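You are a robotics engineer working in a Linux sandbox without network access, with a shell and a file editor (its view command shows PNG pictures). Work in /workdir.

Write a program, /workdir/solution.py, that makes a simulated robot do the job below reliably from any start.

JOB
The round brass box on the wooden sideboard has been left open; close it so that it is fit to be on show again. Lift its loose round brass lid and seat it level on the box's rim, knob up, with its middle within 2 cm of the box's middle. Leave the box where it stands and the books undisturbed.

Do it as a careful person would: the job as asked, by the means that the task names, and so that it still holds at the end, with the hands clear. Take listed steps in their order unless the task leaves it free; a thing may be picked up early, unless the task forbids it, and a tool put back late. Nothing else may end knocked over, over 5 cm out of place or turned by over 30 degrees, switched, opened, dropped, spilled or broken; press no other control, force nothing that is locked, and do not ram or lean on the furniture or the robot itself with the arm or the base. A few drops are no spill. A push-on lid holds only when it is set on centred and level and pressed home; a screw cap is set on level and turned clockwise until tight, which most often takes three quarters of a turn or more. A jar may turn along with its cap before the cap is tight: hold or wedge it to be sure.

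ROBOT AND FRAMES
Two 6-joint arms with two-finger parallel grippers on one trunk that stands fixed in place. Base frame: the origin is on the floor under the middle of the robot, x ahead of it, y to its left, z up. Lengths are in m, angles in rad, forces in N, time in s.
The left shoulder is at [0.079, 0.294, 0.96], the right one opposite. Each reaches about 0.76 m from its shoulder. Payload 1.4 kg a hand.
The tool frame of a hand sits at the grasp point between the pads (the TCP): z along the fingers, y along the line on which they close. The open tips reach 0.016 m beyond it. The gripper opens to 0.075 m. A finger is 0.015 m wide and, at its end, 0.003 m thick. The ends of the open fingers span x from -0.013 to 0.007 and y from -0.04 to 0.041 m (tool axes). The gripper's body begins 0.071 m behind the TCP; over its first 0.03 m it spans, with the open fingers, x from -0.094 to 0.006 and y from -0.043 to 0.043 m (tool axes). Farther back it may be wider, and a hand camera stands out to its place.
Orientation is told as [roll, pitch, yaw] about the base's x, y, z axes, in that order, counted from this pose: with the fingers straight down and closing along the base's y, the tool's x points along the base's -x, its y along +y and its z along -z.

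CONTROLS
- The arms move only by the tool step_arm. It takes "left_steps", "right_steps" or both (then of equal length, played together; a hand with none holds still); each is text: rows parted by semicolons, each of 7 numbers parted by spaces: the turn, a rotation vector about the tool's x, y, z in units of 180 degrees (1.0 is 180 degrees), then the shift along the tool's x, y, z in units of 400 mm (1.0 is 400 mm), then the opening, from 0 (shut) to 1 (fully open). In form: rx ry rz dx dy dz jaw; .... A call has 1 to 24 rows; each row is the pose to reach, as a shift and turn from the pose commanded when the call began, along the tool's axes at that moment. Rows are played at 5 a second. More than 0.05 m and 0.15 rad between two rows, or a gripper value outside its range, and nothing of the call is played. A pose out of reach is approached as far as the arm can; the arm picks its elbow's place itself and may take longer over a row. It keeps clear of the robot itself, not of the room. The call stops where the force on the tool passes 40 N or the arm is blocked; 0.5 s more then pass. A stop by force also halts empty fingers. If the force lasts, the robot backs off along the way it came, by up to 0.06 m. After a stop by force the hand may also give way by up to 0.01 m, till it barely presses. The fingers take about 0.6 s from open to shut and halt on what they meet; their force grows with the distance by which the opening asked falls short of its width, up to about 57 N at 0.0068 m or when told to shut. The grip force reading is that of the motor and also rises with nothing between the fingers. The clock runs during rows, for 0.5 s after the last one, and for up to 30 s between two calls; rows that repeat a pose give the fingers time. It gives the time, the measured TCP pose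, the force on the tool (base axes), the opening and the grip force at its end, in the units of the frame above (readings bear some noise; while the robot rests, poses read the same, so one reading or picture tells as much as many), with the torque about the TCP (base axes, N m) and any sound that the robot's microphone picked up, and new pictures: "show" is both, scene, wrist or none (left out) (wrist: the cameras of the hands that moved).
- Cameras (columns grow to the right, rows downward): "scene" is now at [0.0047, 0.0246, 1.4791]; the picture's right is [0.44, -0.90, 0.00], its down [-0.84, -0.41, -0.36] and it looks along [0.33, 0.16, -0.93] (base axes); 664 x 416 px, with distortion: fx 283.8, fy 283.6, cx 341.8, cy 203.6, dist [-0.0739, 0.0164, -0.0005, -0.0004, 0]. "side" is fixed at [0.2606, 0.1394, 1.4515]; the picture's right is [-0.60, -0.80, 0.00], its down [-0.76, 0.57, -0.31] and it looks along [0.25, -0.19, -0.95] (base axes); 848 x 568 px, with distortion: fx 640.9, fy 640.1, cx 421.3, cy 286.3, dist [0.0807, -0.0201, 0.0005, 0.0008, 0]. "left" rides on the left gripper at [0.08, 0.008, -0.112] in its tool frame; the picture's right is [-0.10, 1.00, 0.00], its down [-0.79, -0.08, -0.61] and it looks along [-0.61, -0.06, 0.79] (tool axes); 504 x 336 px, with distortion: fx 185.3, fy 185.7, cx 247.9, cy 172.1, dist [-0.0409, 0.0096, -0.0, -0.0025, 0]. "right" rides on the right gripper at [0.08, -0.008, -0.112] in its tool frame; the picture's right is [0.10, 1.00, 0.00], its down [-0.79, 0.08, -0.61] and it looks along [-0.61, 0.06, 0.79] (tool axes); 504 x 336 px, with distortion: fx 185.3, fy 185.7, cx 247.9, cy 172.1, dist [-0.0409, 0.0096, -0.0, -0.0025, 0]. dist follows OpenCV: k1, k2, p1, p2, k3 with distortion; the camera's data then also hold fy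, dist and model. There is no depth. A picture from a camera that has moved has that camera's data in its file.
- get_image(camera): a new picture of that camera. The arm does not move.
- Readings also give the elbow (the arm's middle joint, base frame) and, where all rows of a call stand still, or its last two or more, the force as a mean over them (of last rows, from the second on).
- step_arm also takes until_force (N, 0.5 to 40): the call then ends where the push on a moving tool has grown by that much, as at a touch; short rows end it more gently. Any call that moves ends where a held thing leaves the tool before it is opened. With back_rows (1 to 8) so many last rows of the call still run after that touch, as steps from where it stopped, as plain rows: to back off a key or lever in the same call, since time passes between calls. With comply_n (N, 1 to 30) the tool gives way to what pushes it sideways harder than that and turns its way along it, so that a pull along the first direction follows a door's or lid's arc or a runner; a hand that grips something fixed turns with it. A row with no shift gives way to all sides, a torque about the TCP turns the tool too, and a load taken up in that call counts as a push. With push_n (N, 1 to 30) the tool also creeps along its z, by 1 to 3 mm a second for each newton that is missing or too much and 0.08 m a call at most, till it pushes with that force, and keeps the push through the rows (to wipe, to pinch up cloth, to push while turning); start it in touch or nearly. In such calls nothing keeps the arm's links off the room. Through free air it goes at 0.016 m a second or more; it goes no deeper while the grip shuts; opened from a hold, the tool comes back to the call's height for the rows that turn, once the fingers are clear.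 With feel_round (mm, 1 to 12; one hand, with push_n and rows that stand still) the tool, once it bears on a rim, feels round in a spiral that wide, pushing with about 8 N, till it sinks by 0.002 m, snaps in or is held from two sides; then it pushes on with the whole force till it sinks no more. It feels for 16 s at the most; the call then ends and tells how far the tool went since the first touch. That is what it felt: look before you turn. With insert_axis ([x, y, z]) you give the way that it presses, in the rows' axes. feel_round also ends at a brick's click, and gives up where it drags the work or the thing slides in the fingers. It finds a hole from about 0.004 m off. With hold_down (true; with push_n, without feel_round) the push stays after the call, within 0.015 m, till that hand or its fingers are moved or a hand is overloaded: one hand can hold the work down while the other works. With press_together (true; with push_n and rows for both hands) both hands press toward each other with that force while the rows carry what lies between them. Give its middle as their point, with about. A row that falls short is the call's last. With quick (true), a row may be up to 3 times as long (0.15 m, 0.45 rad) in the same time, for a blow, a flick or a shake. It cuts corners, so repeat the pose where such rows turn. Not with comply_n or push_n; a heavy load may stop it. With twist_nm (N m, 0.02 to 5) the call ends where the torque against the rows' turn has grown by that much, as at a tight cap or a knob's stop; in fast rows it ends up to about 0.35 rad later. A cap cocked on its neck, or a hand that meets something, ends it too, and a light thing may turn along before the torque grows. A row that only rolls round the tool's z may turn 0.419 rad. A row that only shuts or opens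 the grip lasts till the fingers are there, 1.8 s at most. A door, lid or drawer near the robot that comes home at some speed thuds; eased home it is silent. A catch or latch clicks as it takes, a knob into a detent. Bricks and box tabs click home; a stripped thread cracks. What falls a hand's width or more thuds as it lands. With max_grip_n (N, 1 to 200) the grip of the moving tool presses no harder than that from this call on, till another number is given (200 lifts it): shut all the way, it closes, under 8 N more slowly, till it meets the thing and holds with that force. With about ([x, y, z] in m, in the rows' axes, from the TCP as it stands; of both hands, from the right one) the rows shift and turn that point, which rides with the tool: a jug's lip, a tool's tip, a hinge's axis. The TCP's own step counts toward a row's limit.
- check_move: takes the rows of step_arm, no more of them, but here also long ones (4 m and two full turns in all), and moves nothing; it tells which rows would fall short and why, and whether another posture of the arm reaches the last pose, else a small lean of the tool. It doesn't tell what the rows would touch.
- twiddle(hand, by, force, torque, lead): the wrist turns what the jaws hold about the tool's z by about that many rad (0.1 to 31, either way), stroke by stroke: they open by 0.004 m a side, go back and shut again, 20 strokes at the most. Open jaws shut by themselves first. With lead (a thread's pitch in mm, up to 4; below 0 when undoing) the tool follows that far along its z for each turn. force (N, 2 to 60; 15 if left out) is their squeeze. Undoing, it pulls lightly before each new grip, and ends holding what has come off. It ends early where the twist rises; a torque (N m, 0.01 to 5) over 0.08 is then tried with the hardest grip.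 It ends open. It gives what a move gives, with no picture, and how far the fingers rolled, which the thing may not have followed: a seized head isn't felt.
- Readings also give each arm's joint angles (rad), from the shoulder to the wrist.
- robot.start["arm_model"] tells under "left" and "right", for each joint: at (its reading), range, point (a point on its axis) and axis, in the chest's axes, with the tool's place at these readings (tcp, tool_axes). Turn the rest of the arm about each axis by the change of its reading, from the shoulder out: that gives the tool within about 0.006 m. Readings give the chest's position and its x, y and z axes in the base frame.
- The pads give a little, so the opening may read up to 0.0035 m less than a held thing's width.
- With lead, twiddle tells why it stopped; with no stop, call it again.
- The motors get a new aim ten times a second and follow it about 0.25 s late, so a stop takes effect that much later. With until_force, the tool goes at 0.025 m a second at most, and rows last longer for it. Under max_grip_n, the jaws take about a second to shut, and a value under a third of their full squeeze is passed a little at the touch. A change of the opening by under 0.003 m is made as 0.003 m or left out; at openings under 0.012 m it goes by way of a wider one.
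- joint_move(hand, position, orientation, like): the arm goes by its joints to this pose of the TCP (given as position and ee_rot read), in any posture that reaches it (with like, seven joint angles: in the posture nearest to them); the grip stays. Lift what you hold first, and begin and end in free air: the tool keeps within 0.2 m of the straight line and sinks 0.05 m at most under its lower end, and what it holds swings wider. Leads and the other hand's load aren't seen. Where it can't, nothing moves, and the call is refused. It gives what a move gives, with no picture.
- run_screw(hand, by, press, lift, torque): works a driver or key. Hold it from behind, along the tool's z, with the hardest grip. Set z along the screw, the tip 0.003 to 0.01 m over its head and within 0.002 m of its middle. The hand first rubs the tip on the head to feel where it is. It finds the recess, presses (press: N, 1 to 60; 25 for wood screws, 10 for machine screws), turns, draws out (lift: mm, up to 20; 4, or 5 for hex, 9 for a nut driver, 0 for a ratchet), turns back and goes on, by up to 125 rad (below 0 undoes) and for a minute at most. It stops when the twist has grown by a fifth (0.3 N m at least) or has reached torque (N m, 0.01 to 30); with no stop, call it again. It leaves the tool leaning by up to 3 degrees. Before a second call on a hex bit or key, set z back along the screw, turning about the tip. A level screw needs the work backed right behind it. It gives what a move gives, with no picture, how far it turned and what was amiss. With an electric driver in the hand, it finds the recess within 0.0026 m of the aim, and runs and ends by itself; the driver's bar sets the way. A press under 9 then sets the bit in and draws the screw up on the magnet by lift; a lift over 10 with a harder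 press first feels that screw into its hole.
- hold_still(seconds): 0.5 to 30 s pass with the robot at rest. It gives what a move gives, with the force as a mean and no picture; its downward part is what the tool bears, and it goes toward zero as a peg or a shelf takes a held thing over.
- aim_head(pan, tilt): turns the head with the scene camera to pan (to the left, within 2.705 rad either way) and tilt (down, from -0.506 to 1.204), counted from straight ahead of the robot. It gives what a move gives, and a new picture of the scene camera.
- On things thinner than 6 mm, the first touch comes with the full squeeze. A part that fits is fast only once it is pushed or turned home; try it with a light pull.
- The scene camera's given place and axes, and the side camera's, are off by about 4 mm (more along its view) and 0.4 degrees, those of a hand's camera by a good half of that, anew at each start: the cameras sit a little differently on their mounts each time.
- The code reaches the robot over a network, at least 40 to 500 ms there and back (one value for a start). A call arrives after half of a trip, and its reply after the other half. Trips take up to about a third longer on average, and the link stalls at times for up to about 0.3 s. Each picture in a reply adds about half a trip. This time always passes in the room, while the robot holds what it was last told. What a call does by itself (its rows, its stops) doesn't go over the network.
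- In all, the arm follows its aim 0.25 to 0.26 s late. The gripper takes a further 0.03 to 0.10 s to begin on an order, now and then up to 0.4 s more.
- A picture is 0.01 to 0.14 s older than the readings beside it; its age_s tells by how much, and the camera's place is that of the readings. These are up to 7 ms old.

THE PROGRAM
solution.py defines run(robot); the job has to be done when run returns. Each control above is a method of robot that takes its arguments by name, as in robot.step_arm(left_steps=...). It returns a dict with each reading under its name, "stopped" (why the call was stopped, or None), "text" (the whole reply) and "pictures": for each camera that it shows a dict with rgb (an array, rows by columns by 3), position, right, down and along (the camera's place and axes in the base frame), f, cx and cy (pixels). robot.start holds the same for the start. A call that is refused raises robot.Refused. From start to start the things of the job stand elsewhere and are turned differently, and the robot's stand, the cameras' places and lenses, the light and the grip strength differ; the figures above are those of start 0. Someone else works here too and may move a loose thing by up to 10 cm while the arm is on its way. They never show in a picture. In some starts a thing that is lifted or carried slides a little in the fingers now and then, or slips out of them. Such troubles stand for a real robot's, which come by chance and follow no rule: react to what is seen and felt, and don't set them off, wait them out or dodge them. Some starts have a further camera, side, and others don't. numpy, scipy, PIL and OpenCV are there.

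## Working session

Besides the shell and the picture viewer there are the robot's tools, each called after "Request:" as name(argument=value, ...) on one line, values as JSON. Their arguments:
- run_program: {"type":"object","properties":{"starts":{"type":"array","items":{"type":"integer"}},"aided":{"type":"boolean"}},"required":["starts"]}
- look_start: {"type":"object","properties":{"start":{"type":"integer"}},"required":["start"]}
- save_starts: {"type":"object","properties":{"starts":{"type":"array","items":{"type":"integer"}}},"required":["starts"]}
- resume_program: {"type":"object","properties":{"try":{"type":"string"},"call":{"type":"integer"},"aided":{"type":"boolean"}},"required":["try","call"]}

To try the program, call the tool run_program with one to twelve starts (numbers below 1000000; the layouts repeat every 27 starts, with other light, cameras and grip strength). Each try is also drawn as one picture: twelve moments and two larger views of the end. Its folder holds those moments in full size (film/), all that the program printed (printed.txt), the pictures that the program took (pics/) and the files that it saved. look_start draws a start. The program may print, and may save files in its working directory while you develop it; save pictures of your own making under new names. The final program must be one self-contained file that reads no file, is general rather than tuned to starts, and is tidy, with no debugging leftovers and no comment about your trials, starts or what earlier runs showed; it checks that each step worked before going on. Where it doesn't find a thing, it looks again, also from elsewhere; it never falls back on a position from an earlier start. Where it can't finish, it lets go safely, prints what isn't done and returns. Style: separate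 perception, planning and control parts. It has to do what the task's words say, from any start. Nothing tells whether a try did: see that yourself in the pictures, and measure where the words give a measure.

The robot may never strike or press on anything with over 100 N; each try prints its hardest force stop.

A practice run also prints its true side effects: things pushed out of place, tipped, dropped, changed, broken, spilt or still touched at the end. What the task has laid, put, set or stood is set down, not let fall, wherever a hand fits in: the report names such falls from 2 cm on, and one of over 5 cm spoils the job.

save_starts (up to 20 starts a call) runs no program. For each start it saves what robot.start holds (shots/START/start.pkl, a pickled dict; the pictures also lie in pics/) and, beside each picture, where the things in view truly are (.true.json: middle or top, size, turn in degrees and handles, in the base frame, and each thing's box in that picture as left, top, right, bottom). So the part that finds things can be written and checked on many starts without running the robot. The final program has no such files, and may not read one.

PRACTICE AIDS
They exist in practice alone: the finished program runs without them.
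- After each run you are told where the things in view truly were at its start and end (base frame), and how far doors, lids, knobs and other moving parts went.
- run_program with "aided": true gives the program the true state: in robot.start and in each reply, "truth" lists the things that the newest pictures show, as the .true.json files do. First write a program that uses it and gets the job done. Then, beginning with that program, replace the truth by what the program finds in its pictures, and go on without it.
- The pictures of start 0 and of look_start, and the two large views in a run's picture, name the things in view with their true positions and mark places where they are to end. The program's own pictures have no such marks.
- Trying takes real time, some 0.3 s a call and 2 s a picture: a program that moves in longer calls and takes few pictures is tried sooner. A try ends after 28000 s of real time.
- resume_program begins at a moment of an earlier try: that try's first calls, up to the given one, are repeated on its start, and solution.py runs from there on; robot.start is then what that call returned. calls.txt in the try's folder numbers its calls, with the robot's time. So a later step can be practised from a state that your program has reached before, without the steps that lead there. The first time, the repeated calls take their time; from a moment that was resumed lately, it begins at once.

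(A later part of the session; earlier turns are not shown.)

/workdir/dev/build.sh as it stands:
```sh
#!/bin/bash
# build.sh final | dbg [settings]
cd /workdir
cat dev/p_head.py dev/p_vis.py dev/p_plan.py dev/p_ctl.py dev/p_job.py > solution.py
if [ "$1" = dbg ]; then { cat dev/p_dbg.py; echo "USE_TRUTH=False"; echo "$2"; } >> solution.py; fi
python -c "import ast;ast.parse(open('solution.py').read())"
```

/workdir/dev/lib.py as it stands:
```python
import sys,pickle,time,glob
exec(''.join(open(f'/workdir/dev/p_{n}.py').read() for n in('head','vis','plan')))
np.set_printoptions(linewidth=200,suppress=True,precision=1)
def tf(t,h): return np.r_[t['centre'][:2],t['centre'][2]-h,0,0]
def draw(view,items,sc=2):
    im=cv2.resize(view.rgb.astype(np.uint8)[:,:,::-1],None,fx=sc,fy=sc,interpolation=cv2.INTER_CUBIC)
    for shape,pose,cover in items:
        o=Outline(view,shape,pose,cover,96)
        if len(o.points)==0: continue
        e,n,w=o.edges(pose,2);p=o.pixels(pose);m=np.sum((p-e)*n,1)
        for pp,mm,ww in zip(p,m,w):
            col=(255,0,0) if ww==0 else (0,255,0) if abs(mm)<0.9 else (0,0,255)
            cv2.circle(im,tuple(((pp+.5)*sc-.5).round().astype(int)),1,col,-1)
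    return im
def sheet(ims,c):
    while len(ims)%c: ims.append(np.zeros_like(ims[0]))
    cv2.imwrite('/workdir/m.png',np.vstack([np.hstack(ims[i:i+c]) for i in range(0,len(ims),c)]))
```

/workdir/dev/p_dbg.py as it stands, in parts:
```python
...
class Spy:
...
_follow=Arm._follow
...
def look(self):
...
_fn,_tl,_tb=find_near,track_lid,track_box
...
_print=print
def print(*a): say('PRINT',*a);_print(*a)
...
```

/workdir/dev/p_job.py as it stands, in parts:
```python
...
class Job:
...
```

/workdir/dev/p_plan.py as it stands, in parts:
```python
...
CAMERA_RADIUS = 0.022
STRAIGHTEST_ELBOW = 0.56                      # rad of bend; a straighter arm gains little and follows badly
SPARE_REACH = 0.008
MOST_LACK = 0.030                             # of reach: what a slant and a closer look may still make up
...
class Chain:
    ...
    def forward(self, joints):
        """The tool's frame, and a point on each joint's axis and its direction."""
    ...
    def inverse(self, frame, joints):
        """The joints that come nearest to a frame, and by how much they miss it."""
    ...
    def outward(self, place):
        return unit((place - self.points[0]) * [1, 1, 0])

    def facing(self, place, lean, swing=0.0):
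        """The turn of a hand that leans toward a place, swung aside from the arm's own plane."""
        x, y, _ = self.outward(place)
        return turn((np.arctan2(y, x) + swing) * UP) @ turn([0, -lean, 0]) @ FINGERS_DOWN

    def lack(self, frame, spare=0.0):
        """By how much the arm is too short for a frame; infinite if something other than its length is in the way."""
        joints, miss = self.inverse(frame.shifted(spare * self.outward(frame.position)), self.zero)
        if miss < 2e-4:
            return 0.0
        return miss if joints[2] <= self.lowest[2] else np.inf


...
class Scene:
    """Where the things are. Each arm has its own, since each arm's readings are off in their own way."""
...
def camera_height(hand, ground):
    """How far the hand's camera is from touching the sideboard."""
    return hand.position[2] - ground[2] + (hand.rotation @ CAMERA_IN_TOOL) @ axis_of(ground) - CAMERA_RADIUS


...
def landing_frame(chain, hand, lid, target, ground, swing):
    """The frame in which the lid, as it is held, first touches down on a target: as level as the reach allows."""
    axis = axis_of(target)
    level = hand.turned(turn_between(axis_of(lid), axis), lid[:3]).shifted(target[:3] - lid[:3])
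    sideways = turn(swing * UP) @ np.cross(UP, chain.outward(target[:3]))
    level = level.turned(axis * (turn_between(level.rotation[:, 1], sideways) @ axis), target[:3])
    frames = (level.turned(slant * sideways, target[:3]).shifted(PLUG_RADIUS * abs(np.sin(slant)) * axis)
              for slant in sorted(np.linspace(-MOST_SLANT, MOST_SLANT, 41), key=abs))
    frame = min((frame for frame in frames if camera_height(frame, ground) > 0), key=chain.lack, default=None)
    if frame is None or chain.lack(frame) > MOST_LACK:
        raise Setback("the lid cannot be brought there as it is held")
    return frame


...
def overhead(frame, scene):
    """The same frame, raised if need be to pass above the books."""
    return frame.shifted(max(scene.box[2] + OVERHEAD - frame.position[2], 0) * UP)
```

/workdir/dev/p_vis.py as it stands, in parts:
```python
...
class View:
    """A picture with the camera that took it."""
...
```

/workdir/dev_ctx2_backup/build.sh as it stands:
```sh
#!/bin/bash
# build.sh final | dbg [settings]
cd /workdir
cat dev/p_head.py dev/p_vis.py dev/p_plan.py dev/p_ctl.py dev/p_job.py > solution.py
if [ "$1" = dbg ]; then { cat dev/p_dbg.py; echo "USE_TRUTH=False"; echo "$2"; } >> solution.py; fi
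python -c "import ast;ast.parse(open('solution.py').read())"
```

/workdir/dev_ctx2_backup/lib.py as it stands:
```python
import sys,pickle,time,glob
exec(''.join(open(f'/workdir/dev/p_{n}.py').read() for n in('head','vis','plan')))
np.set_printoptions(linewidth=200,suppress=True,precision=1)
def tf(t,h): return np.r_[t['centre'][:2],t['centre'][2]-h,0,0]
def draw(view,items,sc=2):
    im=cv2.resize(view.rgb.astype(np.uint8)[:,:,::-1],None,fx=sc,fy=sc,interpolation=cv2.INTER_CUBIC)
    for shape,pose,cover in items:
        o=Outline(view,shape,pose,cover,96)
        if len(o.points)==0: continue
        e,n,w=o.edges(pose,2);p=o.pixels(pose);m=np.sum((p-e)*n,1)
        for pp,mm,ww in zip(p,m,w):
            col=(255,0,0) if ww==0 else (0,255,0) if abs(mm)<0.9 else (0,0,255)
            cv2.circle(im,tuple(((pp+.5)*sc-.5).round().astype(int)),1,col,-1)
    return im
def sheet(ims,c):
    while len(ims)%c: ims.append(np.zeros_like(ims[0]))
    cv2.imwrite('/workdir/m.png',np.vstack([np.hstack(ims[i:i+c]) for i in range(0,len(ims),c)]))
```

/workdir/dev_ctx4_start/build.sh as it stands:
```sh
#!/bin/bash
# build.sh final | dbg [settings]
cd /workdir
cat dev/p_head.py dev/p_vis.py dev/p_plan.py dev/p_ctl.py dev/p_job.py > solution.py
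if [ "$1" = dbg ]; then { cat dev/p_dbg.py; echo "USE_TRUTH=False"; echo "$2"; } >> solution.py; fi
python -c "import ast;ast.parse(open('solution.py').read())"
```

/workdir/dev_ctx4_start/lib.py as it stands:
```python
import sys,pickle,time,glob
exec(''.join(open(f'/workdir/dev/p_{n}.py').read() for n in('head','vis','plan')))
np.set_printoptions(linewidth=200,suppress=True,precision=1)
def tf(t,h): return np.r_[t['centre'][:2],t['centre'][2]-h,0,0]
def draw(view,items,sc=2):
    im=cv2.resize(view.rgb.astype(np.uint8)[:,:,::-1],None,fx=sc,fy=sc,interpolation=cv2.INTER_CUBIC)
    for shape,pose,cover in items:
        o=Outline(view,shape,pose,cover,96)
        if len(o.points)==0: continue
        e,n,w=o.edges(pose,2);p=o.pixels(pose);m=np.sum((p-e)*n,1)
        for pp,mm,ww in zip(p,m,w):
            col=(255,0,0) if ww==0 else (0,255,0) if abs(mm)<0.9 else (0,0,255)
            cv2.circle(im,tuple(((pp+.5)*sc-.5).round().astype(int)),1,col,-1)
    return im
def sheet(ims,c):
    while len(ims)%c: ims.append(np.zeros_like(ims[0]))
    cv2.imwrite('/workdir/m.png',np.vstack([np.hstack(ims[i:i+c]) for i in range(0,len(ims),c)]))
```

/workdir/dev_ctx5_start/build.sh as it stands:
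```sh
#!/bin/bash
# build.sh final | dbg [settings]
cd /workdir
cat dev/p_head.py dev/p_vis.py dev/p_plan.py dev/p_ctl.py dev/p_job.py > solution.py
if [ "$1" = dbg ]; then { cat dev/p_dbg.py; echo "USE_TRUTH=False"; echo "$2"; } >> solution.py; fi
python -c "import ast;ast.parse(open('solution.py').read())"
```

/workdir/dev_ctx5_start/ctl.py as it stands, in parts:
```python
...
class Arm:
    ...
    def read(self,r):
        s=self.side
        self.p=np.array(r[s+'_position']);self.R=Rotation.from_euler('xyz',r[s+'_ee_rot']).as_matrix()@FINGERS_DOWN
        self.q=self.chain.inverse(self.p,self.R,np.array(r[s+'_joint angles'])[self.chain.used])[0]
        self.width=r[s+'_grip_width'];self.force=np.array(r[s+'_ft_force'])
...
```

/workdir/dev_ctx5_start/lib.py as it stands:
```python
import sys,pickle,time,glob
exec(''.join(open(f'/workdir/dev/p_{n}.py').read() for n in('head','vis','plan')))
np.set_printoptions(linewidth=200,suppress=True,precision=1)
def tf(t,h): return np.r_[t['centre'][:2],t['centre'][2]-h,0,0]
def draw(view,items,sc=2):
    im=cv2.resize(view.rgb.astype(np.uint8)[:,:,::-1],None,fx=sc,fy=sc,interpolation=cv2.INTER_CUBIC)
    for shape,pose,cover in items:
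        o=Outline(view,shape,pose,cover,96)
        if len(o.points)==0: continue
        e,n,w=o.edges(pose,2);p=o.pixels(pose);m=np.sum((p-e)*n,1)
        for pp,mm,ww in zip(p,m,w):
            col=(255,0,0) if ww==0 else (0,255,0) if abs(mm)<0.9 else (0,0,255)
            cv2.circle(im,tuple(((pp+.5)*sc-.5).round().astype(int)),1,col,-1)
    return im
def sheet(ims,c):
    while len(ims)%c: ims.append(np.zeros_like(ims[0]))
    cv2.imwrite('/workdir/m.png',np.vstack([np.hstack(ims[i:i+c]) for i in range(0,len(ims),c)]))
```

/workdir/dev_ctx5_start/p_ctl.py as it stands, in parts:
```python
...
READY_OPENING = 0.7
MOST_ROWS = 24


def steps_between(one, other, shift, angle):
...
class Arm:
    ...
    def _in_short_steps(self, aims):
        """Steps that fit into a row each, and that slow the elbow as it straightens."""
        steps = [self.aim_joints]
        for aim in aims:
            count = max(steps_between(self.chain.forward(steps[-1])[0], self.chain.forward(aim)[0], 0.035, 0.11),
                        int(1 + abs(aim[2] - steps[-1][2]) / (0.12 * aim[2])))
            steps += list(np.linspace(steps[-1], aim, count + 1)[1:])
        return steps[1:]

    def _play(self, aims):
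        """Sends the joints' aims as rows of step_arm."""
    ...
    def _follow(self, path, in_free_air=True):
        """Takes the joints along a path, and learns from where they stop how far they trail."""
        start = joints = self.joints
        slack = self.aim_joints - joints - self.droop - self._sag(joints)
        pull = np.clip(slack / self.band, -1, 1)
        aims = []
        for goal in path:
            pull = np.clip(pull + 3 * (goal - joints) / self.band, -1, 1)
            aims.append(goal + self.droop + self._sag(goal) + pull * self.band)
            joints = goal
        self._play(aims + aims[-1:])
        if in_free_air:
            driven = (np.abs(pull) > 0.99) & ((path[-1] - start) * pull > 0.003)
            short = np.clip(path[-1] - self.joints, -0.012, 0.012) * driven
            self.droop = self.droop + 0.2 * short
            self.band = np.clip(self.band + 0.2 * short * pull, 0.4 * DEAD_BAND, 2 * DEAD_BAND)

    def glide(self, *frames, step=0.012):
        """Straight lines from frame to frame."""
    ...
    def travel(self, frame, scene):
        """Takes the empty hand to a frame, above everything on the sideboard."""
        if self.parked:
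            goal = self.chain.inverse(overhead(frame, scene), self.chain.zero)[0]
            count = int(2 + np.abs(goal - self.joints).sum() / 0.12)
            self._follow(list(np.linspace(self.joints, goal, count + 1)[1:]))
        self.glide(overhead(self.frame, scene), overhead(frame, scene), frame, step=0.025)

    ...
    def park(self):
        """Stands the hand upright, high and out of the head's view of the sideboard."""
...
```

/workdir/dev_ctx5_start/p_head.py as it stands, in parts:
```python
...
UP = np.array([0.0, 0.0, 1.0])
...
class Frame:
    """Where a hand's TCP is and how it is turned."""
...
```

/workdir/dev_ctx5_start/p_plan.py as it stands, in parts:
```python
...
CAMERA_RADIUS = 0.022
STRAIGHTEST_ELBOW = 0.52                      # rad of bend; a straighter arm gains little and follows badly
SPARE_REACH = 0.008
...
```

```bash
cd /workdir; cat > dev/t_mov.py <<'E'
from lib import *
for run in sys.argv[1:]:
    for i,s in enumerate(pickle.load(open(f'runs/{run}/shots.pkl','rb'))):
        h=Frame(*s['hand']);c=h.rotation.T@(np.array(s['pic']['position'])-h.position)*1e3
        c-=[80,8 if s['side']=='left' else -8,-112]
        if s['joints'][2]>0.9 and np.linalg.norm(c)<3.5: continue
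        e=[(n[-3:],(p[:3]-tf(s['lid'] if 'lid' in n else s['box'],.0205 if 'lid' in n else .0225)[:3])*1e3) for n,g,p,x in s['fits'] if p is not None][-1:]
        print(run,i,s['side'][0],'el %.2f'%s['joints'][2],'cam in tool',c,'along',h.rotation.T@s['pic']['along']*1e3,'age',s['pic'].get('age_s'),*e[0] if e else '')
E
python dev/t_mov.py 022_start33 024_start33 025_start33 021_start6 021_start25 022_start52; python - <<'E'
import pickle
s=pickle.load(open('/workdir/runs/025_start33/shots.pkl','rb'))[3];print([k for k in s['pic']])
E
```

```text
022_start33 0 l el 0.70 cam in tool [-1.3 -0.8  0.7] along [-609.2  -61.5  790.6] age 0.131 box [ 0.1  0.4 -2.5]
022_start33 4 l el 0.75 cam in tool [-0.9 -1.1  0.4] along [-609.5  -60.7  790.5] age 0.135 lid [ 3.9  1.5 -2.9]
022_start33 5 l el 0.84 cam in tool [-0.9 -1.2  0.2] along [-608.3  -60.1  791.5] age 0.129 lid [ 5.   1.  -1.5]
022_start33 11 r el 0.85 cam in tool [0.  0.2 0.5] along [-609.8   59.6  790.3] age 0.115 lid [ 1.2  0.6 -9.9]
022_start33 13 r el 0.47 cam in tool [-1.1 -0.   0.7] along [-609.8   59.   790.4] age 0.127 box [ -3.4  -2.4 -24.2]
022_start33 14 r el 0.55 cam in tool [-0.2  0.3  0.3] along [-609.1   59.2  790.9] age 0.121 box [  6.5   5.1 -14.8]
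022_start33 15 r el 0.53 cam in tool [-0.2 -0.1  0.6] along [-609.    59.   790.9] age 0.125 box [  6.6   5.  -14.3]
024_start33 3 r el 0.49 cam in tool [ 0.4 -0.1  0. ] along [-608.3   59.1  791.4] age 0.113 lid [ -2.2   1.2 -26.2]
024_start33 7 r el 0.48 cam in tool [-0.   0.2  0.3] along [-609.3   59.3  790.8] age 0.12 lid [ -5.5   0.6 -29.3]
025_start33 3 r el 0.54 cam in tool [ 0.8 -0.2 -0.1] along [-606.6   59.6  792.7] age 0.131 lid [  2.7   1.  -21.9]
025_start33 4 r el 0.56 cam in tool [-0.1 -0.   0.5] along [-609.9   60.4  790.2] age 0.11 lid [  8.2   1.5 -15.6]
025_start33 5 r el 0.55 cam in tool [-0.   0.1  0.2] along [-609.6   59.6  790.4] age 0.119 lid [  8.9   3.9 -14.5]
025_start33 6 r el 0.57 cam in tool [-0.   0.4  0.4] along [-608.7   59.6  791.1] age 0.133 lid [  8.2   4.5 -14. ]
021_start6 0 l el 0.57 cam in tool [-1.4 -0.3  0.4] along [-607.7  -61.1  791.9] age 0.034 box [-2.5 -3.2 -3.7]
021_start6 4 l el 0.74 cam in tool [-1.1 -0.6  0.4] along [-607.3  -61.3  792.1] age 0.016 lid [ 4.  -0.9 -4.8]
021_start6 5 l el 0.82 cam in tool [-1.1 -0.3  0.7] along [-607.5  -61.9  791.9] age 0.016 lid [ 4.2 -0.6 -4.1]
021_start6 11 r el 0.81 cam in tool [-0.2 -0.   0.3] along [-608.3   59.4  791.6] age 0.042 lid [  2.3   1.6 -15.3]
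021_start6 13 r el 0.57 cam in tool [0.  0.1 0.5] along [-608.1   58.1  791.7] age 0.018 box [  6.    0.8 -18.7]
021_start6 14 r el 0.55 cam in tool [-0.1  0.3  0.3] along [-607.9   57.4  792. ] age 0.028 box [  7.4   5.4 -19.5]
021_start6 15 r el 0.53 cam in tool [0.1 0.1 0. ] along [-607.8   58.7  791.9] age 0.034 box [  7.9   6.5 -19.8]
021_start6 16 r el 0.43 cam in tool [-3.4  0.2  1.2] along [-615.3   58.6  786.1] age 0.041 box [  0.6   4.  -30.3]
021_start25 17 r el 0.57 cam in tool [-1.7  0.1  0.8] along [-612.8   59.4  788. ] age 0.027 box [11.4 11.  21.1]
021_start25 18 r el 0.55 cam in tool [-0.2  0.2  0.4] along [-608.2   60.   791.5] age 0.05 box [11.2 11.7 20.7]
021_start25 19 r el 0.55 cam in tool [-0.3 -0.1  0.3] along [-608.2   61.   791.4] age 0.028 box [10.2 13.9 20.9]
022_start52 15 r el 0.55 cam in tool [-3.7  0.2  1.3] along [-617.    60.3  784.7] age 0.087 box [15.2 14.2 25.1]
022_start52 16 r el 0.52 cam in tool [0.1 0.3 0.3] along [-610.7   59.9  789.7] age 0.092 box [14.2 14.4 22.2]
022_start52 17 r el 0.53 cam in tool [-0.4  0.4 -0. ] along [-609.7   60.2  790.4] age 0.086 box [13.  14.4 22.5]
['position', 'right', 'down', 'along', 'f', 'cx', 'cy', 'fy', 'dist', 'model', 'age_s', 'rgb']
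```

```bash
cd /workdir; for r in 019_start6 020_start6 020_start25; do echo == $r; ls runs/$r; head -c 2500 runs/$r/printed.txt; done; cat dev/e8.py | head -50
```

```text
== 019_start6
calls.txt
film
film.png
pics
printed.txt
solution.py
left left hand would fall short: row 7, 8, 9 (row 7: the arm is stretched; short by 0.004 m and 0.0 rad; no clear posture reaches the last pose from here)
right right hand would fall short: row 7, 8, 9 (row 7: the arm is stretched; short by 0.004 m and 0.0 rad; no clear posture reaches the last pose from here)
== 020_start6
calls.txt
film
film.png
pics
printed.txt
solution.py
l 0.80>0.81 F8 true 0.92 | 0.70>0.71 F2 | 0.60>0.62 F10 true 0.77 | 0.55>0.57 F7 | 0.50>0.53 F9 true 0.73 | 0.45>0.45 F2 | 0.40>0.43 F6 true 0.67 | 0.35>0.36 F2 | 0.30>0.31 F6 true 0.57 | 0.25>0.27 F4 | 0.20>0.29 F3 true 0.56
r 0.80>0.79 F7 true 1.02 | 0.70>0.70 F7 | 0.60>0.61 F5 true 0.92 | 0.55>0.55 F2 | 0.50>0.49 F1 true 0.91 | 0.45>0.47 F5 | 0.40>0.41 F6 true 0.91 | 0.35>0.32 F8 | 0.30>0.29 F5 true 0.86 | 0.25>0.29 F5 true 0.87
== 020_start25
calls.txt
film
film.png
pics
printed.txt
solution.py
l 0.80>0.79 F15 true 0.72 | 0.70>0.72 F9 | 0.60>0.62 F10 true 0.54 | 0.55>0.59 F9 | 0.50>0.51 F8 true 0.43 | 0.45>0.43 F8 | 0.40>0.41 F8 true 0.37 | 0.35>0.32 F3 | 0.30>0.38 F6 true 0.36
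r 0.80>0.82 F9 true 0.62 | 0.70>0.72 F10 | 0.60>0.63 F10 true 0.35 | 0.55>0.58 F10 | 0.50>0.52 F11 true 0.25 | 0.45>0.49 F11 | 0.40>0.45 F2 true 0.48

def run(robot):
    robot=Spy(robot);job=Job(robot);scene=job.survey();box=np.r_[tfoot('round brass box'),0,0]
    for side,hand in job.hands.items():
        arm=hand.arm;c=arm.chain;c.lowest[2]=0.02;hand.scene=scene;o=c.outward(box[:3])
        def frame_for(e):
            lo,hi=0.3,0.8
            for _ in range(14):
                r=(lo+hi)/2;p=c.points[0]*[1,1,0]+r*o+0.70*UP;f=Frame(p,c.facing(p,np.radians(40)));j,m=c.inverse(f,c.zero)
                if m<2e-4 and j[2]>e: lo=r
                else: hi=r
            return j
        out=[]
        try:
            arm.travel(c.forward(frame_for(0.9))[0],scene);g=box
            for e in (0.8,0.7,0.6,0.55,0.5,0.45,0.4,0.35,0.3,0.25,0.2,0.15):
                arm._follow(list(np.linspace(arm.joints,frame_for(e),5)[1:]),False);F=np.linalg.norm(robot.last[side+'_ft_force'])
                s='%.2f>%.2f F%.0f'%(e,arm.joints[2],F)
                if e in(0.8,0.6,0.5,0.4,0.3,0.2) or arm.joints[2]-e>0.04:
                    b=find_near(arm.look(),BOX,g)
                    if b is not None:
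                        g=b;t=arm.frame.turned(turn_between(axis_of(b),UP),b[:3]).shifted(box[:3]-b[:3]);j,m=c.inverse(t,arm.joints)
                        s+=' true %.2f%s'%(j[2],'' if m<3e-4 else '!%.0f'%(m*1e3))
                out.append(s)
                if arm.joints[2]-e>0.04: break
        except Setback as t: out.append('STOP '+str(t)[:50])
        print(side[0],' | '.join(out))
        arm.park()
```

```bash
cd /workdir; cat > dev/e9.py <<'E'

def run(robot):
    robot=Spy(robot);job=Job(robot);hand=job.hands['right'];arm=hand.arm;c=arm.chain;c.lowest[2]=0.02;arm.parked=True
    box=np.array([.7056,-.087,.545,.056,.031]);lid=np.array([.713,-.080,.586,.03,.01]);scene=Scene(lid,box,np.zeros((0,2)));o=c.outward(box[:3])
    def frame_for(e,z,lean=56):
        lo,hi=0.3,0.8
        for _ in range(16):
            r=(lo+hi)/2;p=c.points[0]*[1,1,0]+r*o+z*UP;f=Frame(p,c.facing(p,np.radians(lean)));j,m=c.inverse(f,c.zero)
            if m<2e-4 and j[2]>e: lo=r;k=j
            else: hi=r
        return k
    arm.travel(c.forward(frame_for(0.9,.66))[0],scene)
    for e,n,z in [(0.8,4,.66),(.7,4,.66),(.6,4,.66),(.55,4,.66),(.5,4,.66),(.45,4,.66),(.4,4,.66),(.5,4,.66),(.6,4,.66),(1.0,2,.67),(.6,1,.66),(1.0,2,.67),(.5,1,.66),(.5,1,.66),(1.0,2,.67),(.5,20,.66)]:
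        g=frame_for(e,z);arm._follow(list(np.linspace(arm.joints,g,n+1)[1:]),False);F=robot.last['right_ft_force']
        p=_tl(arm.look(),lid)
        _print('%.2f n%d'%(e,n),'eq',((arm.joints-g)*1e3).round().astype(int)[1:4],'F',np.array(F),'lid',*(() if p is None else (p[:3]*1e3,np.degrees(p[3:]))))
    arm.glide(overhead(arm.frame,scene),step=.025);arm.park()
E
dev/build.sh dbg "$(cat dev/e9.py)"
```

```text
(no output)
```

Request:
resume_program(try="022_start33", call=62, aided=true)

```text
start 33: the program ran to its end; ended at 158 s after 37 calls; force stops 0; side effects: none; picture: runs/026_start33/film.png
truly, at the start (base frame, m): brass lid middle [0.649, 0.155, 0.58], turned -137.0 degrees; round brass box middle [0.711, -0.078, 0.582], turned 131.0 degrees; Paper book middle [0.315, 0.385, 0.626], turned -48.0 degrees; Quiet Rooms book middle [0.351, 0.378, 0.601], turned -39.0 degrees; Ferns book middle [0.312, 0.409, 0.651], turned -43.0 degrees; Stone book middle [0.365, 0.378, 0.574], turned -45.0 degrees; far top sideboard drawer middle [0.437, 0.284, 0.426], slid to 0.0 (shut 0.0, open 0.3)
truly, at the end (base frame, m): brass lid middle [0.713, -0.076, 0.623], turned -154.0 degrees; round brass box middle [0.711, -0.078, 0.582], turned 131.0 degrees; Ferns book middle [0.312, 0.409, 0.651], turned -43.0 degrees; Paper book middle [0.315, 0.385, 0.626], turned -48.0 degrees; Quiet Rooms book middle [0.351, 0.378, 0.601], turned -39.0 degrees; Stone book middle [0.365, 0.378, 0.574], turned -45.0 degrees
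truly, parts that move: far top sideboard drawer slides from 0 (shut) to 300 (open) mm: 0 at the start, 0 to 0 on the way, 0 at the end; near top sideboard drawer slides from 0 (shut) to 300 (open) mm: 0 at the start, 0 to 0 on the way, 0 at the end; near middle sideboard drawer slides from 0 (shut) to 300 (open) mm: 0 at the start, 0 to 0 on the way, 0 at the end
0.80 n4 eq [-12  24 -17] F [-6.4 -0.6  4.4] lid [717.4 -76.3 588.2] [ 1.4 -0.1]
0.70 n4 eq [-14  24 -13] F [-5.6 -1.   2.9] lid [717.8 -75.4 588.8] [ 1.4 -0.2]
0.60 n4 eq [-20  39 -24] F [-4.3 -0.5  2.8] lid [718.9 -74.9 588.9] [ 1.4 -0.2]
0.55 n4 eq [-33  66 -40] F [-5.4 -1.7  3.3] lid [719.6 -75.  588.5] [ 1.3 -0.1]
0.50 n4 eq [-21  57 -26] F [2.5 0.5 0.2] lid [720.5 -74.3 588.8] [ 1.4 -0.2]
0.45 n4 eq [-20  60 -25] F [ 4.1  1.8 -1.2] lid [721.9 -74.  588.6] [ 1.3 -0.2]
0.40 n4 eq [-25  75 -42] F [ 4.3  2.1 -1.8] lid [723.3 -72.6 588.1] [ 1.3 -0.2]
0.50 n4 eq [-22  62 -19] F [ 1.3  1.5 -3.5] lid [721.7 -74.1 589.1] [ 1.3 -0.2]
0.60 n4 eq [-27  54 -17] F [ 2.5  0.1 -2. ] lid [718.8 -74.3 589.5] [ 1.3 -0.1]
1.00 n2 eq [-16  40   4] F [-0.2 -0.1 -2.5] lid [716.9 -76.3 588.4] [ 1.5 -0.1]
0.60 n1 eq [-25  46 -34] F [-0.5 -0.5  1.7] lid [717.8 -74.8 588.9] [ 1.4 -0.2]
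1.00 n2 eq [-15  49 -13] F [-1.7 -0.1 -3. ] lid [717.7 -76.2 588.7] [ 1.5 -0. ]
0.50 n1 eq [-24  38 -21] F [1.2 0.4 1.6] lid [718.8 -74.  588.7] [2.3 0.3]
0.50 n1 eq [-24  45 -21] F [ 4.7  1.5 -0.5] lid [719.7 -73.9 589. ] [ 1.3 -0.1]
1.00 n2 eq [-11  54  -6] F [-4.  -1.6 -1.6] lid [729.9 -72.2 600.7] [-0.  -0.5]
0.50 n20 eq [-19  34 -10] F [ 3.5  0.7 -0.4] lid [720.2 -73.9 588.8] [ 1.3 -0.1]
```

```bash
cd /workdir; cat > dev/e9.py <<'E'

def run(robot):
    robot=Spy(robot);job=Job(robot);hand=job.hands['right'];arm=hand.arm;c=arm.chain;c.lowest[2]=0.3;arm.park()
    box=np.array([.7056,-.087,.545,.056,.031]);lid=np.array([.718,-.075,.588,.025,.0]);scene=Scene(lid,box,np.zeros((0,2)));o=c.outward(box[:3])
    def frame_for(e,z,lean=58):
        lo,hi=0.3,0.8
        for _ in range(16):
            r=(lo+hi)/2;p=c.points[0]*[1,1,0]+r*o+z*UP;f=Frame(p,c.facing(p,np.radians(lean)));j,m=c.inverse(f,c.zero)
            if m<2e-4 and j[2]>e: lo=r;k=f
            else: hi=r
        return k
    arm.travel(frame_for(1.0,.675),scene)
    for e,z,step in [(.52,.65,.008),(1.0,.675,.012),(.52,.65,.008),(1.0,.675,.012),(.52,.65,.008),(1.0,.675,.004),(.52,.65,.003)]:
        g=frame_for(e,z);arm.glide(g,step=step);q=c.inverse(g,arm.joints)[0]
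        rs=[robot.last]+[robot.get_image(camera='right') for _ in range(2)];robot.hold_still(seconds=0.5);rs.append(robot.get_image(camera='right'))
        _print('el',e,'step',step)
        for r in rs:
            p=_tl(View(r['pictures']['right']),lid) if r.get('pictures') else None
            j=np.array(r['right_joint angles'])[c.used] if 'right_joint angles' in r else q
            _print('   t%.2f'%r.get('time',0),'eq',((j-q)*1e3).round().astype(int)[1:4],*(() if p is None else (p[:3]*1e3,np.degrees(p[3:]),'cam',np.array(r['pictures']['right']['position'])*1e3)))
    arm.glide(overhead(arm.frame,scene),step=.025);arm.park()
E
dev/build.sh dbg "$(cat dev/e9.py)"
```

```text
(no output)
```

Request:
resume_program(try="022_start33", call=62, aided=true)

```text
start 33: the program ran to its end; ended at 156 s after 41 calls; force stops 0; side effects: none; picture: runs/027_start33/film.png
truly, at the start (base frame, m): brass lid middle [0.649, 0.155, 0.58], turned -137.0 degrees; round brass box middle [0.711, -0.078, 0.582], turned 131.0 degrees; Paper book middle [0.315, 0.385, 0.626], turned -48.0 degrees; Quiet Rooms book middle [0.351, 0.378, 0.601], turned -39.0 degrees; Ferns book middle [0.312, 0.409, 0.651], turned -43.0 degrees; Stone book middle [0.365, 0.378, 0.574], turned -45.0 degrees; far top sideboard drawer middle [0.437, 0.284, 0.426], slid to 0.0 (shut 0.0, open 0.3)
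truly, at the end (base frame, m): brass lid middle [0.713, -0.076, 0.623], turned -154.0 degrees; round brass box middle [0.711, -0.078, 0.582], turned 131.0 degrees; Ferns book middle [0.312, 0.409, 0.651], turned -43.0 degrees; Paper book middle [0.315, 0.385, 0.626], turned -48.0 degrees; Quiet Rooms book middle [0.351, 0.378, 0.601], turned -39.0 degrees; Stone book middle [0.365, 0.378, 0.574], turned -45.0 degrees
truly, parts that move: far top sideboard drawer slides from 0 (shut) to 300 (open) mm: 0 at the start, 0 to 0 on the way, 0 at the end; near top sideboard drawer slides from 0 (shut) to 300 (open) mm: 0 at the start, 0 to 0 on the way, 0 at the end; near middle sideboard drawer slides from 0 (shut) to 300 (open) mm: 0 at the start, 0 to 0 on the way, 0 at the end
el 0.52 step 0.008
   t120.20 eq [ 1 -5 14]
   t0.00 eq [0 0 0] [714.  -75.2 581. ] [2.3 0. ] cam [ 587.1 -134.2  641.9]
   t0.00 eq [0 0 0] [718.  -74.2 584.5] [ 1.9 -0.2] cam [ 585.7 -134.7  640.4]
   t0.00 eq [0 0 0] [721.3 -73.1 588.4] [ 1.4 -0.2] cam [ 585.3 -134.9  640. ]
el 1.0 step 0.012
   t124.60 eq [  8  25 -15]
   t0.00 eq [0 0 0] [735.5 -68.7 606.6] [-0.9 -0.9] cam [ 555.1 -144.5  657.2]
   t0.00 eq [0 0 0] [730.5 -70.2 601.4] [-0.2 -0.6] cam [ 554.4 -144.7  656.6]
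   t0.00 eq [0 0 0] [716.6 -74.5 588.2] [ 1.5 -0.1] cam [ 557.7 -143.8  659.6]
el 0.52 step 0.008
   t129.40 eq [  9 -14   8]
   t0.00 eq [0 0 0] [708.7 -76.8 575.7] [3.  0.3] cam [ 587.4 -134.1  640.1]
   t0.00 eq [0 0 0] [714.5 -75.3 581.2] [2.3 0. ] cam [ 587.5 -134.1  640.1]
   t0.00 eq [0 0 0] [721.8 -73.3 588.2] [ 1.4 -0.3] cam [ 585.4 -134.8  637.8]
el 1.0 step 0.012
   t134.10 eq [ 3 26  1]
   t0.00 eq [0 0 0] [732.7 -70.6 603.7] [-0.4 -0.8] cam [ 555.  -145.   659.1]
   t0.00 eq [0 0 0] [728.  -72.  598.3] [ 0.1 -0.6] cam [ 555.5 -144.9  659.4]
   t0.00 eq [0 0 0] [716.8 -75.2 588.1] [ 1.4 -0.3] cam [ 558.1 -143.8  661.9]
el 0.52 step 0.008
   t139.00 eq [ 13 -37  26]
   t0.00 eq [0 0 0]
   t0.00 eq [0 0 0] [708.3 -77.4 575.2] [4.1 0.7] cam [ 588.8 -133.8  642.5]
   t0.00 eq [0 0 0] [722.5 -73.6 588. ] [ 1.5 -0.3] cam [ 586.8 -134.5  640.4]
el 1.0 step 0.004
   t144.10 eq [-3 30 -4]
   t0.00 eq [0 0 0] [718.6 -74.2 590.6] [ 1.2 -0.4] cam [ 555.8 -143.7  661.4]
   t0.00 eq [0 0 0] [717.2 -74.5 588.4] [ 1.4 -0.2] cam [ 555.8 -143.6  661.3]
   t0.00 eq [0 0 0] [716.9 -74.5 588.2] [ 1.4 -0.2] cam [ 556.7 -143.3  662.1]
el 0.52 step 0.003
   t150.10 eq [  2 -31  15]
   t0.00 eq [0 0 0] [713.  -75.3 579.8] [2.8 0.2] cam [ 592.9 -132.2  647.7]
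   t0.00 eq [0 0 0] [718.  -74.  584.4] [2.7 0.3] cam [ 591.7 -132.8  646.5]
   t0.00 eq [0 0 0] [721.8 -72.8 588. ] [ 1.4 -0.3] cam [ 590.6 -133.1  645.5]
```

```bash
cd /workdir
python - <<'E'
def sub(f,a,b):
    s=open(f).read();assert s.count(a)==1,(f,a,s.count(a));open(f,'w').write(s.replace(a,b))
V,P,J,C='dev/p_vis.py','dev/p_plan.py','dev/p_job.py','dev/p_ctl.py'
sub(P,"STRAIGHTEST_ELBOW = 0.56","STRAIGHTEST_ELBOW = 0.52")
sub(C,"MOST_ROWS = 24\n","MOST_ROWS = 24\nSETTLING_ROWS = 6\n")
sub(C,"self._play(aims + aims[-1:])","self._play(aims + aims[-1:] * SETTLING_ROWS)")
sub(C,"int(1 + abs(aim[2] - steps[-1][2]) / (0.12 * aim[2])))","int(1 + abs(aim[2] - steps[-1][2]) / np.interp(min(aim[2], steps[-1][2]), [0.5, 1.5], [0.03, 0.15])))")
E
dev/build.sh dbg "MOST_ROUNDS=4
_init=Job.__init__
def init(s,r):
    _init(s,r);s.box=np.array([.7102,-.0698,.5601,0,0]);s.hands['right'].bias=np.array([-.0046,-.0172,-.0152,.056,.031])
Job.__init__=init"
```

```text
(no output)
```

Request:
resume_program(try="022_start33", call=62, aided=true)

```text
start 33: the program ran to its end; ended at 268 s after 78 calls; force stops 0; side effects: none; picture: runs/028_start33/film.png
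truly, at the start (base frame, m): brass lid middle [0.649, 0.155, 0.58], turned -137.0 degrees; round brass box middle [0.711, -0.078, 0.582], turned 131.0 degrees; Paper book middle [0.315, 0.385, 0.626], turned -48.0 degrees; Quiet Rooms book middle [0.351, 0.378, 0.601], turned -39.0 degrees; Ferns book middle [0.312, 0.409, 0.651], turned -43.0 degrees; Stone book middle [0.365, 0.378, 0.574], turned -45.0 degrees; far top sideboard drawer middle [0.437, 0.284, 0.426], slid to 0.0 (shut 0.0, open 0.3)
truly, at the end (base frame, m): brass lid middle [0.713, -0.076, 0.623], turned -154.0 degrees; round brass box middle [0.711, -0.078, 0.582], turned 131.0 degrees; Ferns book middle [0.312, 0.409, 0.651], turned -43.0 degrees; Paper book middle [0.315, 0.385, 0.626], turned -48.0 degrees; Quiet Rooms book middle [0.351, 0.378, 0.601], turned -39.0 degrees; Stone book middle [0.365, 0.378, 0.574], turned -45.0 degrees
truly, parts that move: far top sideboard drawer slides from 0 (shut) to 300 (open) mm: 0 at the start, 0 to 0 on the way, 0 at the end; near top sideboard drawer slides from 0 (shut) to 300 (open) mm: 0 at the start, 0 to 0 on the way, 0 at the end; near middle sideboard drawer slides from 0 (shut) to 300 (open) mm: 0 at the start, 0 to 0 on the way, 0 at the end
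Setback: the fingers do not get to the knob.
Setback: the fingers do not get to the knob.
Setback: the fingers do not get to the knob.
Setback: the fingers do not get to the knob.
Not done: the lid is not seated on the box.
```

```bash
cd /workdir; python dev/lg.py 028_start33 m; python dev/t_knob.py 028_start33
```

```text
SURVEY lid [709.9 -67.3 605 ] [-0.2 -1.3] box [710.2 -69.8 560.1] true lid [713 -76 602.5] 2
PLAN right take 62/0/0 leave 62/0/1 lid [705.3 -84.5 589.8] box [705.6 -87 544.9]
    r t120 n26 [-1.1 0.8 -1.1] dq [497 892 -726 -829 -7 -5] eq [-1 2 -1 5 -9 -5] el 1.36 w 0.075
    r t122 n3 [-0.4 1 -1.8] dq [1 -2 2 -6 9 5] eq [0 4 -1 -1 -5 0] el 1.36 w 0.075
#0 inspect L38.0/1.36 T[2 2 3] t2 | lid m0.81 s[1.7 0.5] dg[6.3 5.3 -4.2] e[-1.4 -3.2 -16.9] | box m0.63 s[3.2 1.8] dg[-0.1 3.7 -0.4] e[-5.5 -5.3 -15 ] REL [3.9 2.9 1.3] slant [-1.5 -1.2]
PLAN right take 64/0/0 leave 64/0/0 lid [711.6 -79.2 585.6] box [705.5 -83.3 544.5]
    r t128 n9 [-2.1 0.7 -1.9] dq [8 257 -182 -501 4 1] eq [1 -1 8 0 4 8] el 1.19 w 0.0529
#1 aim_at_knob/take L62.0/1.19 T[2 2 3] t2 | lid m0.80 s[1.4 -0.2] dg[3.2 5.1 0.6]
    r t131 n6 [-1.1 1.1 -1.5] dq [1 169 -162 -22 -11 0] eq [3 1 0 5 6 0] el 1.02 w 0.0529
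#2 aim_at_knob/take L62.5/1.02 T[2 2 3] t2 | lid m0.66 s[1.8 -0.2] dg[1.3 0.7 0.9]
    r t135 n5 [2.2 -1.6 2.9] dq [-3 246 -448 204 -7 2] eq [-3 3 -18 10 -3 -1] el 0.56 w 0.0529
#3 aim_at_knob/take L62.5/0.56 T[2 2 3] t2 | lid m0.71 s[2.5 -0.3] dg[5.4 -0.6 -0.8]
    r t138 n1 [-0.4 -0.1 -1.8] dq [-1 18 -39 33 0 5] eq [0 7 -7 0 3 2] el 0.51 w 0.0529
#4 aim_at_knob/take L61.9/0.51 T[2 2 3] t2 | lid m0.68 s[2.1 -0.1] dg[1.7 0.2 0.3]
    r t140 n1 [-2.6 -0.2 -3.8] dq [0 -5 7 -8 0 -6] eq [0 -2 16 -9 0 -2] el 0.54 w 0.0529
#5 aim_at_knob/take L62.0/0.54 T[2 2 3] t2 | lid m0.64 s[2.1 0.1] dg[0.6 0.5 -0.3]
    r t143 n1 [0.7 0.1 -0.6] dq [1 1 -16 11 2 0] eq [0 13 -26 13 -2 0] el 0.49 w 0.0529
#6 aim_at_knob/take L62.1/0.49 T[2 2 3] t2 | lid m0.71 s[2.4 -0.1] dg[-0.6 1.4 0 ]
PRINT Setback: the fingers do not get to the knob.
    r t147 n4 [1.2 -0.2 -0.2] dq [1 -356 407 -50 1 0] eq [-1 5 1 -18 -1 0] el 0.90 w 0.0529
SURVEY lid [709.9 -67.3 605 ] [-0.2 -1.3] box [710.2 -69.8 560.1] true lid [713 -76 602.5] 2
PLAN right take 62/0/0 leave 62/0/1 lid [705.3 -84.5 589.8] box [705.6 -87 544.9]
    r t160 n26 [-2.7 1.5 -1 ] dq [497 890 -735 -832 -3 -7] eq [0 -3 9 1 -9 -3] el 1.37 w 0.0529
    r t162 n3 [-0.3 -0.9 -0.4] dq [0 3 -9 -1 9 3] eq [-3 -1 7 -9 -4 0] el 1.37 w 0.0529
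#7 inspect L38.2/1.37 T[2 2 3] t2 | lid m0.82 s[1.8 0.6] dg[6.4 2.6 -3.9] e[-1.2 -5.9 -16.6] | box m0.66 s[3.2 1.8] dg[0.6 1.3 -0.5] e[-4.8 -7.7 -15.1] REL [3.3 2.6 1.6] slant [-1.4 -1.2]
PLAN right take 64/0/0 leave 64/0/0 lid [711.8 -81.9 585.9] box [706.2 -85.7 544.4]
    r t167 n8 [-0.7 0.8 0.1] dq [7 259 -184 -493 4 0] eq [3 -3 3 3 9 7] el 1.19 w 0.0529
#8 aim_at_knob/take L61.9/1.19 T[2 2 3] t2 | lid m0.77 s[1.3 -0.3] dg[2.8 7.6 0.5]
    r t171 n6 [-0.4 -1.5 0 ] dq [3 173 -158 -31 -17 2] eq [-1 -2 4 -1 6 0] el 1.03 w 0.0529
#9 aim_at_knob/take L62.8/1.03 T[2 2 3] t2 | lid m0.66 s[1.8 -0.2] dg[2 0.8 0.6]
    r t175 n5 [3.1 0.7 4.8] dq [1 255 -468 222 -7 2] eq [1 -2 -8 -2 2 3] el 0.56 w 0.0529
#10 aim_at_knob/take L63.0/0.56 T[2 2 3] t2 | lid m0.77 s[3 -0.2] dg[3.4 2.2 -1.1]
    r t178 n1 [1.3 -2.3 0.2] dq [-1 15 -37 49 -6 2] eq [-3 11 -19 2 4 3] el 0.50 w 0.0529
#11 aim_at_knob/take L61.7/0.50 T[2 2 3] t2 | lid m0.71 s[2.5 -0.1] dg[2.3 -1.7 0.2]
    r t180 n1 [-0.8 0.2 -2.3] dq [0 -8 19 -12 -1 -7] eq [0 7 -7 1 -1 4] el 0.51 w 0.0529
#12 aim_at_knob/take L61.8/0.51 T[2 2 3] t2 | lid m0.70 s[1.7 -0.2] dg[1.3 0.1 1.2]
    r t182 n1 [0.5 0.8 1.5] dq [1 -4 7 -18 3 -6] eq [1 -5 4 1 1 -1] el 0.52 w 0.0529
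#13 aim_at_knob/take L62.7/0.52 T[2 2 3] t2 | lid m0.73 s[2.8 -0.1] dg[-1 0.7 -1.3]
PRINT Setback: the fingers do not get to the knob.
    r t187 n4 [3 0.2 2.6] dq [0 -337 378 -43 0 0] eq [0 5 -5 -17 -2 0] el 0.90 w 0.0529
SURVEY lid [709.9 -67.3 605.1] [-0.2 -1.3] box [710.2 -69.8 560.1] true lid [713 -76 602.5] 2
PLAN right take 62/0/0 leave 62/0/1 lid [705.3 -84.5 589.9] box [705.6 -87 544.9]
    r t200 n26 [-1.4 2.6 -0.9] dq [495 885 -728 -839 -5 -5] eq [2 -1 6 -2 -9 -3] el 1.37 w 0.0529
    r t202 n3 [-1.4 -0.3 -0.9] dq [-2 1 -5 1 9 3] eq [-1 -1 5 -1 0 2] el 1.37 w 0.0529
#14 inspect L37.8/1.37 T[2 2 3] t2 | lid m0.81 s[1.7 0.6] dg[6.8 2.7 -4.1] e[-0.9 -5.8 -16.8] | box m0.69 s[3.2 1.8] dg[0.5 1.2 -0.4] e[-4.9 -7.8 -15 ] REL [3.8 2.8 1.3] slant [-1.5 -1.1]
PLAN right take 64/0/0 leave 64/0/0 lid [712.1 -81.8 585.7] box [706.1 -85.8 544.5]
    r t207 n9 [0.3 -0.2 1.4] dq [5 261 -185 -501 1 -3] eq [0 -3 1 0 1 4] el 1.18 w 0.0529
#15 aim_at_knob/take L62.3/1.18 T[2 2 3] t2 | lid m0.77 s[1.3 -0.2] dg[2.6 7.4 0.5]
    r t211 n6 [-0.1 -1 0.6] dq [6 172 -155 -27 -9 5] eq [-1 -3 2 3 3 1] el 1.03 w 0.0529
#16 aim_at_knob/take L62.8/1.03 T[2 2 3] t2 | lid m0.68 s[1.8 -0.2] dg[1.9 1.1 0.8]
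    r t215 n5 [1.5 0.1 2 ] dq [1 255 -466 217 -4 1] eq [1 0 1 -10 3 4] el 0.56 w 0.0529
#17 aim_at_knob/take L63.0/0.56 T[2 2 3] t2 | lid m0.71 s[2.2 -0.1] dg[4 1.4 -0.1]
    r t218 n1 [1.6 -0.3 0.8] dq [-1 17 -45 43 -4 -2] eq [-1 9 -14 -6 -2 0] el 0.51 w 0.0529
#18 aim_at_knob/take L62.6/0.51 T[2 2 3] t2 | lid m0.71 s[2.1 -0.1] dg[1.9 -1.1 -0.4]
    r t220 n1 [-2.5 -1.1 -3.2] dq [-1 -8 14 2 3 -2] eq [-1 -4 16 -4 3 0] el 0.54 w 0.0529
#19 aim_at_knob/take L61.7/0.54 T[2 2 3] t2 | lid m0.71 s[2.3 0.1] dg[1.2 -1.1 -0 ]
    r t222 n1 [-2.3 0.5 -4.2] dq [-1 1 -16 11 -2 -1] eq [1 4 7 -6 0 1] el 0.53 w 0.0529
#20 aim_at_knob/take L61.7/0.53 T[2 2 3] t2 | lid m0.69 s[2.3 0 ] dg[0.1 0.2 -0.1]
PRINT Setback: the fingers do not get to the knob.
    r t227 n4 [0.1 -1.6 1.4] dq [-1 -360 401 -40 0 0] eq [-2 -5 11 -14 0 0] el 0.94 w 0.0529
SURVEY lid [709.9 -67.3 605 ] [-0.2 -1.3] box [710.2 -69.8 560.1] true lid [713 -76 602.5] 2
PLAN right take 62/0/0 leave 62/0/1 lid [705.3 -84.5 589.8] box [705.6 -87 544.9]
    r t239 n26 [-1 1.2 -0.6] dq [495 892 -730 -834 -5 -7] eq [0 -1 6 -4 -7 -2] el 1.37 w 0.0529
    r t242 n3 [0.4 -0.2 0.8] dq [0 1 -5 4 7 2] eq [0 -1 -1 0 2 0] el 1.36 w 0.0529
#21 inspect L38.2/1.36 T[2 2 3] t2 | lid m0.81 s[1.8 0.6] dg[5.8 4.5 -4.3] e[-1.9 -3.9 -17 ] | box m0.61 s[3.2 1.8] dg[-0.4 3.1 -0.5] e[-5.8 -5.9 -15.1] REL [3.8 2.7 1.2] slant [-1.4 -1.2]
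PLAN right take 64/0/0 leave 64/0/0 lid [711.1 -79.9 585.5] box [705.2 -83.9 544.4]
    r t247 n8 [0.4 -0.2 1.8] dq [7 260 -179 -502 -2 0] eq [-1 -4 0 6 -2 3] el 1.18 w 0.0529
#22 aim_at_knob/take L62.0/1.18 T[2 2 3] t2 | lid m0.79 s[1.3 -0.3] dg[3.3 5.9 0.9]
    r t250 n6 [-0.3 0.1 1.6] dq [4 173 -152 -35 -6 6] eq [1 -7 10 -5 3 0] el 1.04 w 0.0529
#23 aim_at_knob/take L62.9/1.04 T[2 2 3] t2 | lid m0.69 s[1.7 -0.2] dg[2.3 1.2 0.6]
    r t255 n5 [1.7 0.1 1.8] dq [-1 263 -480 227 -4 2] eq [1 4 -10 -2 2 1] el 0.55 w 0.0529
#24 aim_at_knob/take L62.9/0.55 T[2 2 3] t2 | lid m0.70 s[2.1 -0.2] dg[3.8 1.1 0.1]
    r t257 n1 [-0 -2.4 -1.8] dq [-1 10 -30 32 -2 0] eq [-3 14 -24 13 2 0] el 0.50 w 0.0529
#25 aim_at_knob/take L62.0/0.50 T[2 2 3] t2 | lid m0.69 s[1.9 -0.2] dg[2 -1 -0.3]
    r t260 n1 [-2 0.1 -3 ] dq [1 -12 24 -20 -2 0] eq [-1 -2 16 -11 -3 2] el 0.54 w 0.0529
#26 aim_at_knob/take L62.3/0.54 T[2 2 3] t2 | lid m0.64 s[2.2 -0.1] dg[0.4 0.5 -0 ]
    r t262 n1 [-0.1 0.9 0 ] dq [1 -1 -16 20 3 -3] eq [1 -2 5 -4 -2 3] el 0.53 w 0.0529
#27 aim_at_knob/take L62.2/0.53 T[2 2 3] t2 | lid m0.69 s[2.4 -0 ] dg[-0.1 0.5 -0.3]
PRINT Setback: the fingers do not get to the knob.
    r t266 n4 [1.6 0.1 1.9] dq [0 -344 387 -44 0 0] eq [0 0 3 -16 0 -2] el 0.92 w 0.0529
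PRINT Not done: the lid is not seated on the box.

028_start33 3 r aim_at_knob/ta el 0.56 knob in tool [-1.4 -1.7 13.6] w 0.0529 lean to lid 65
028_start33 4 r aim_at_knob/ta el 0.51 knob in tool [-5.6  0.4 13.4] w 0.0529 lean to lid 64
028_start33 5 r aim_at_knob/ta el 0.54 knob in tool [-7.4  1.1 14.9] w 0.0529 lean to lid 64
028_start33 6 r aim_at_knob/ta el 0.49 knob in tool [-3.7  1.  13.6] w 0.0529 lean to lid 64
028_start33 10 r aim_at_knob/ta el 0.56 knob in tool [ 1.7  0.  13.1] w 0.0529 lean to lid 66
028_start33 11 r aim_at_knob/ta el 0.50 knob in tool [-4.1 -0.5 13.3] w 0.0529 lean to lid 64
028_start33 12 r aim_at_knob/ta el 0.51 knob in tool [-7.5 -0.9 13.4] w 0.0529 lean to lid 63
028_start33 13 r aim_at_knob/ta el 0.52 knob in tool [ 0.2 -0.2 13.9] w 0.0529 lean to lid 65
028_start33 17 r aim_at_knob/ta el 0.56 knob in tool [-1.6 -0.4 12.8] w 0.0529 lean to lid 65
028_start33 18 r aim_at_knob/ta el 0.51 knob in tool [-2.5 -1.2 12.2] w 0.0529 lean to lid 65
028_start33 19 r aim_at_knob/ta el 0.54 knob in tool [-8.5 -0.1 14.6] w 0.0529 lean to lid 64
028_start33 20 r aim_at_knob/ta el 0.53 knob in tool [-8.2  0.  14.5] w 0.0529 lean to lid 64
028_start33 24 r aim_at_knob/ta el 0.55 knob in tool [-2.   0.4 12.1] w 0.0529 lean to lid 65
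028_start33 25 r aim_at_knob/ta el 0.50 knob in tool [-5.3  0.5 12.5] w 0.0529 lean to lid 64
028_start33 26 r aim_at_knob/ta el 0.54 knob in tool [-6.8 -0.2 14. ] w 0.0529 lean to lid 64
028_start33 27 r aim_at_knob/ta el 0.53 knob in tool [-3.2 -0.3 14.3] w 0.0529 lean to lid 64
```

```bash
cd /workdir; python - <<'E'
def sub(f,a,b):
    s=open(f).read();assert s.count(a)==1,(f,a,s.count(a));open(f,'w').write(s.replace(a,b))
V,P,J,C='dev/p_vis.py','dev/p_plan.py','dev/p_job.py','dev/p_ctl.py'
sub(P,"STRAIGHTEST_ELBOW = 0.52","STRAIGHTEST_ELBOW = 0.44")
sub(P,"SPARE_REACH = 0.008","SPARE_REACH = 0.010")
sub(P,"    frame = min((frame for frame in frames if camera_height(frame, ground) > 0), key=chain.lack, default=None)\n",
"    frame = min((frame for frame in frames if camera_height(frame, ground) > 0),\n                key=lambda frame: chain.lack(frame, SPARE_REACH / 4), default=None)\n")
sub(C,"[0.5, 1.5], [0.03, 0.15]","[0.4, 1.5], [0.02, 0.15]")
E
dev/build.sh dbg "MOST_ROUNDS=2
_init=Job.__init__
def init(s,r):
    _init(s,r);s.box=np.array([.7102,-.0698,.5601,0,0]);s.hands['right'].bias=np.array([-.0046,-.0172,-.0152,.056,.031])
Job.__init__=init"
```

```text
(no output)
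```

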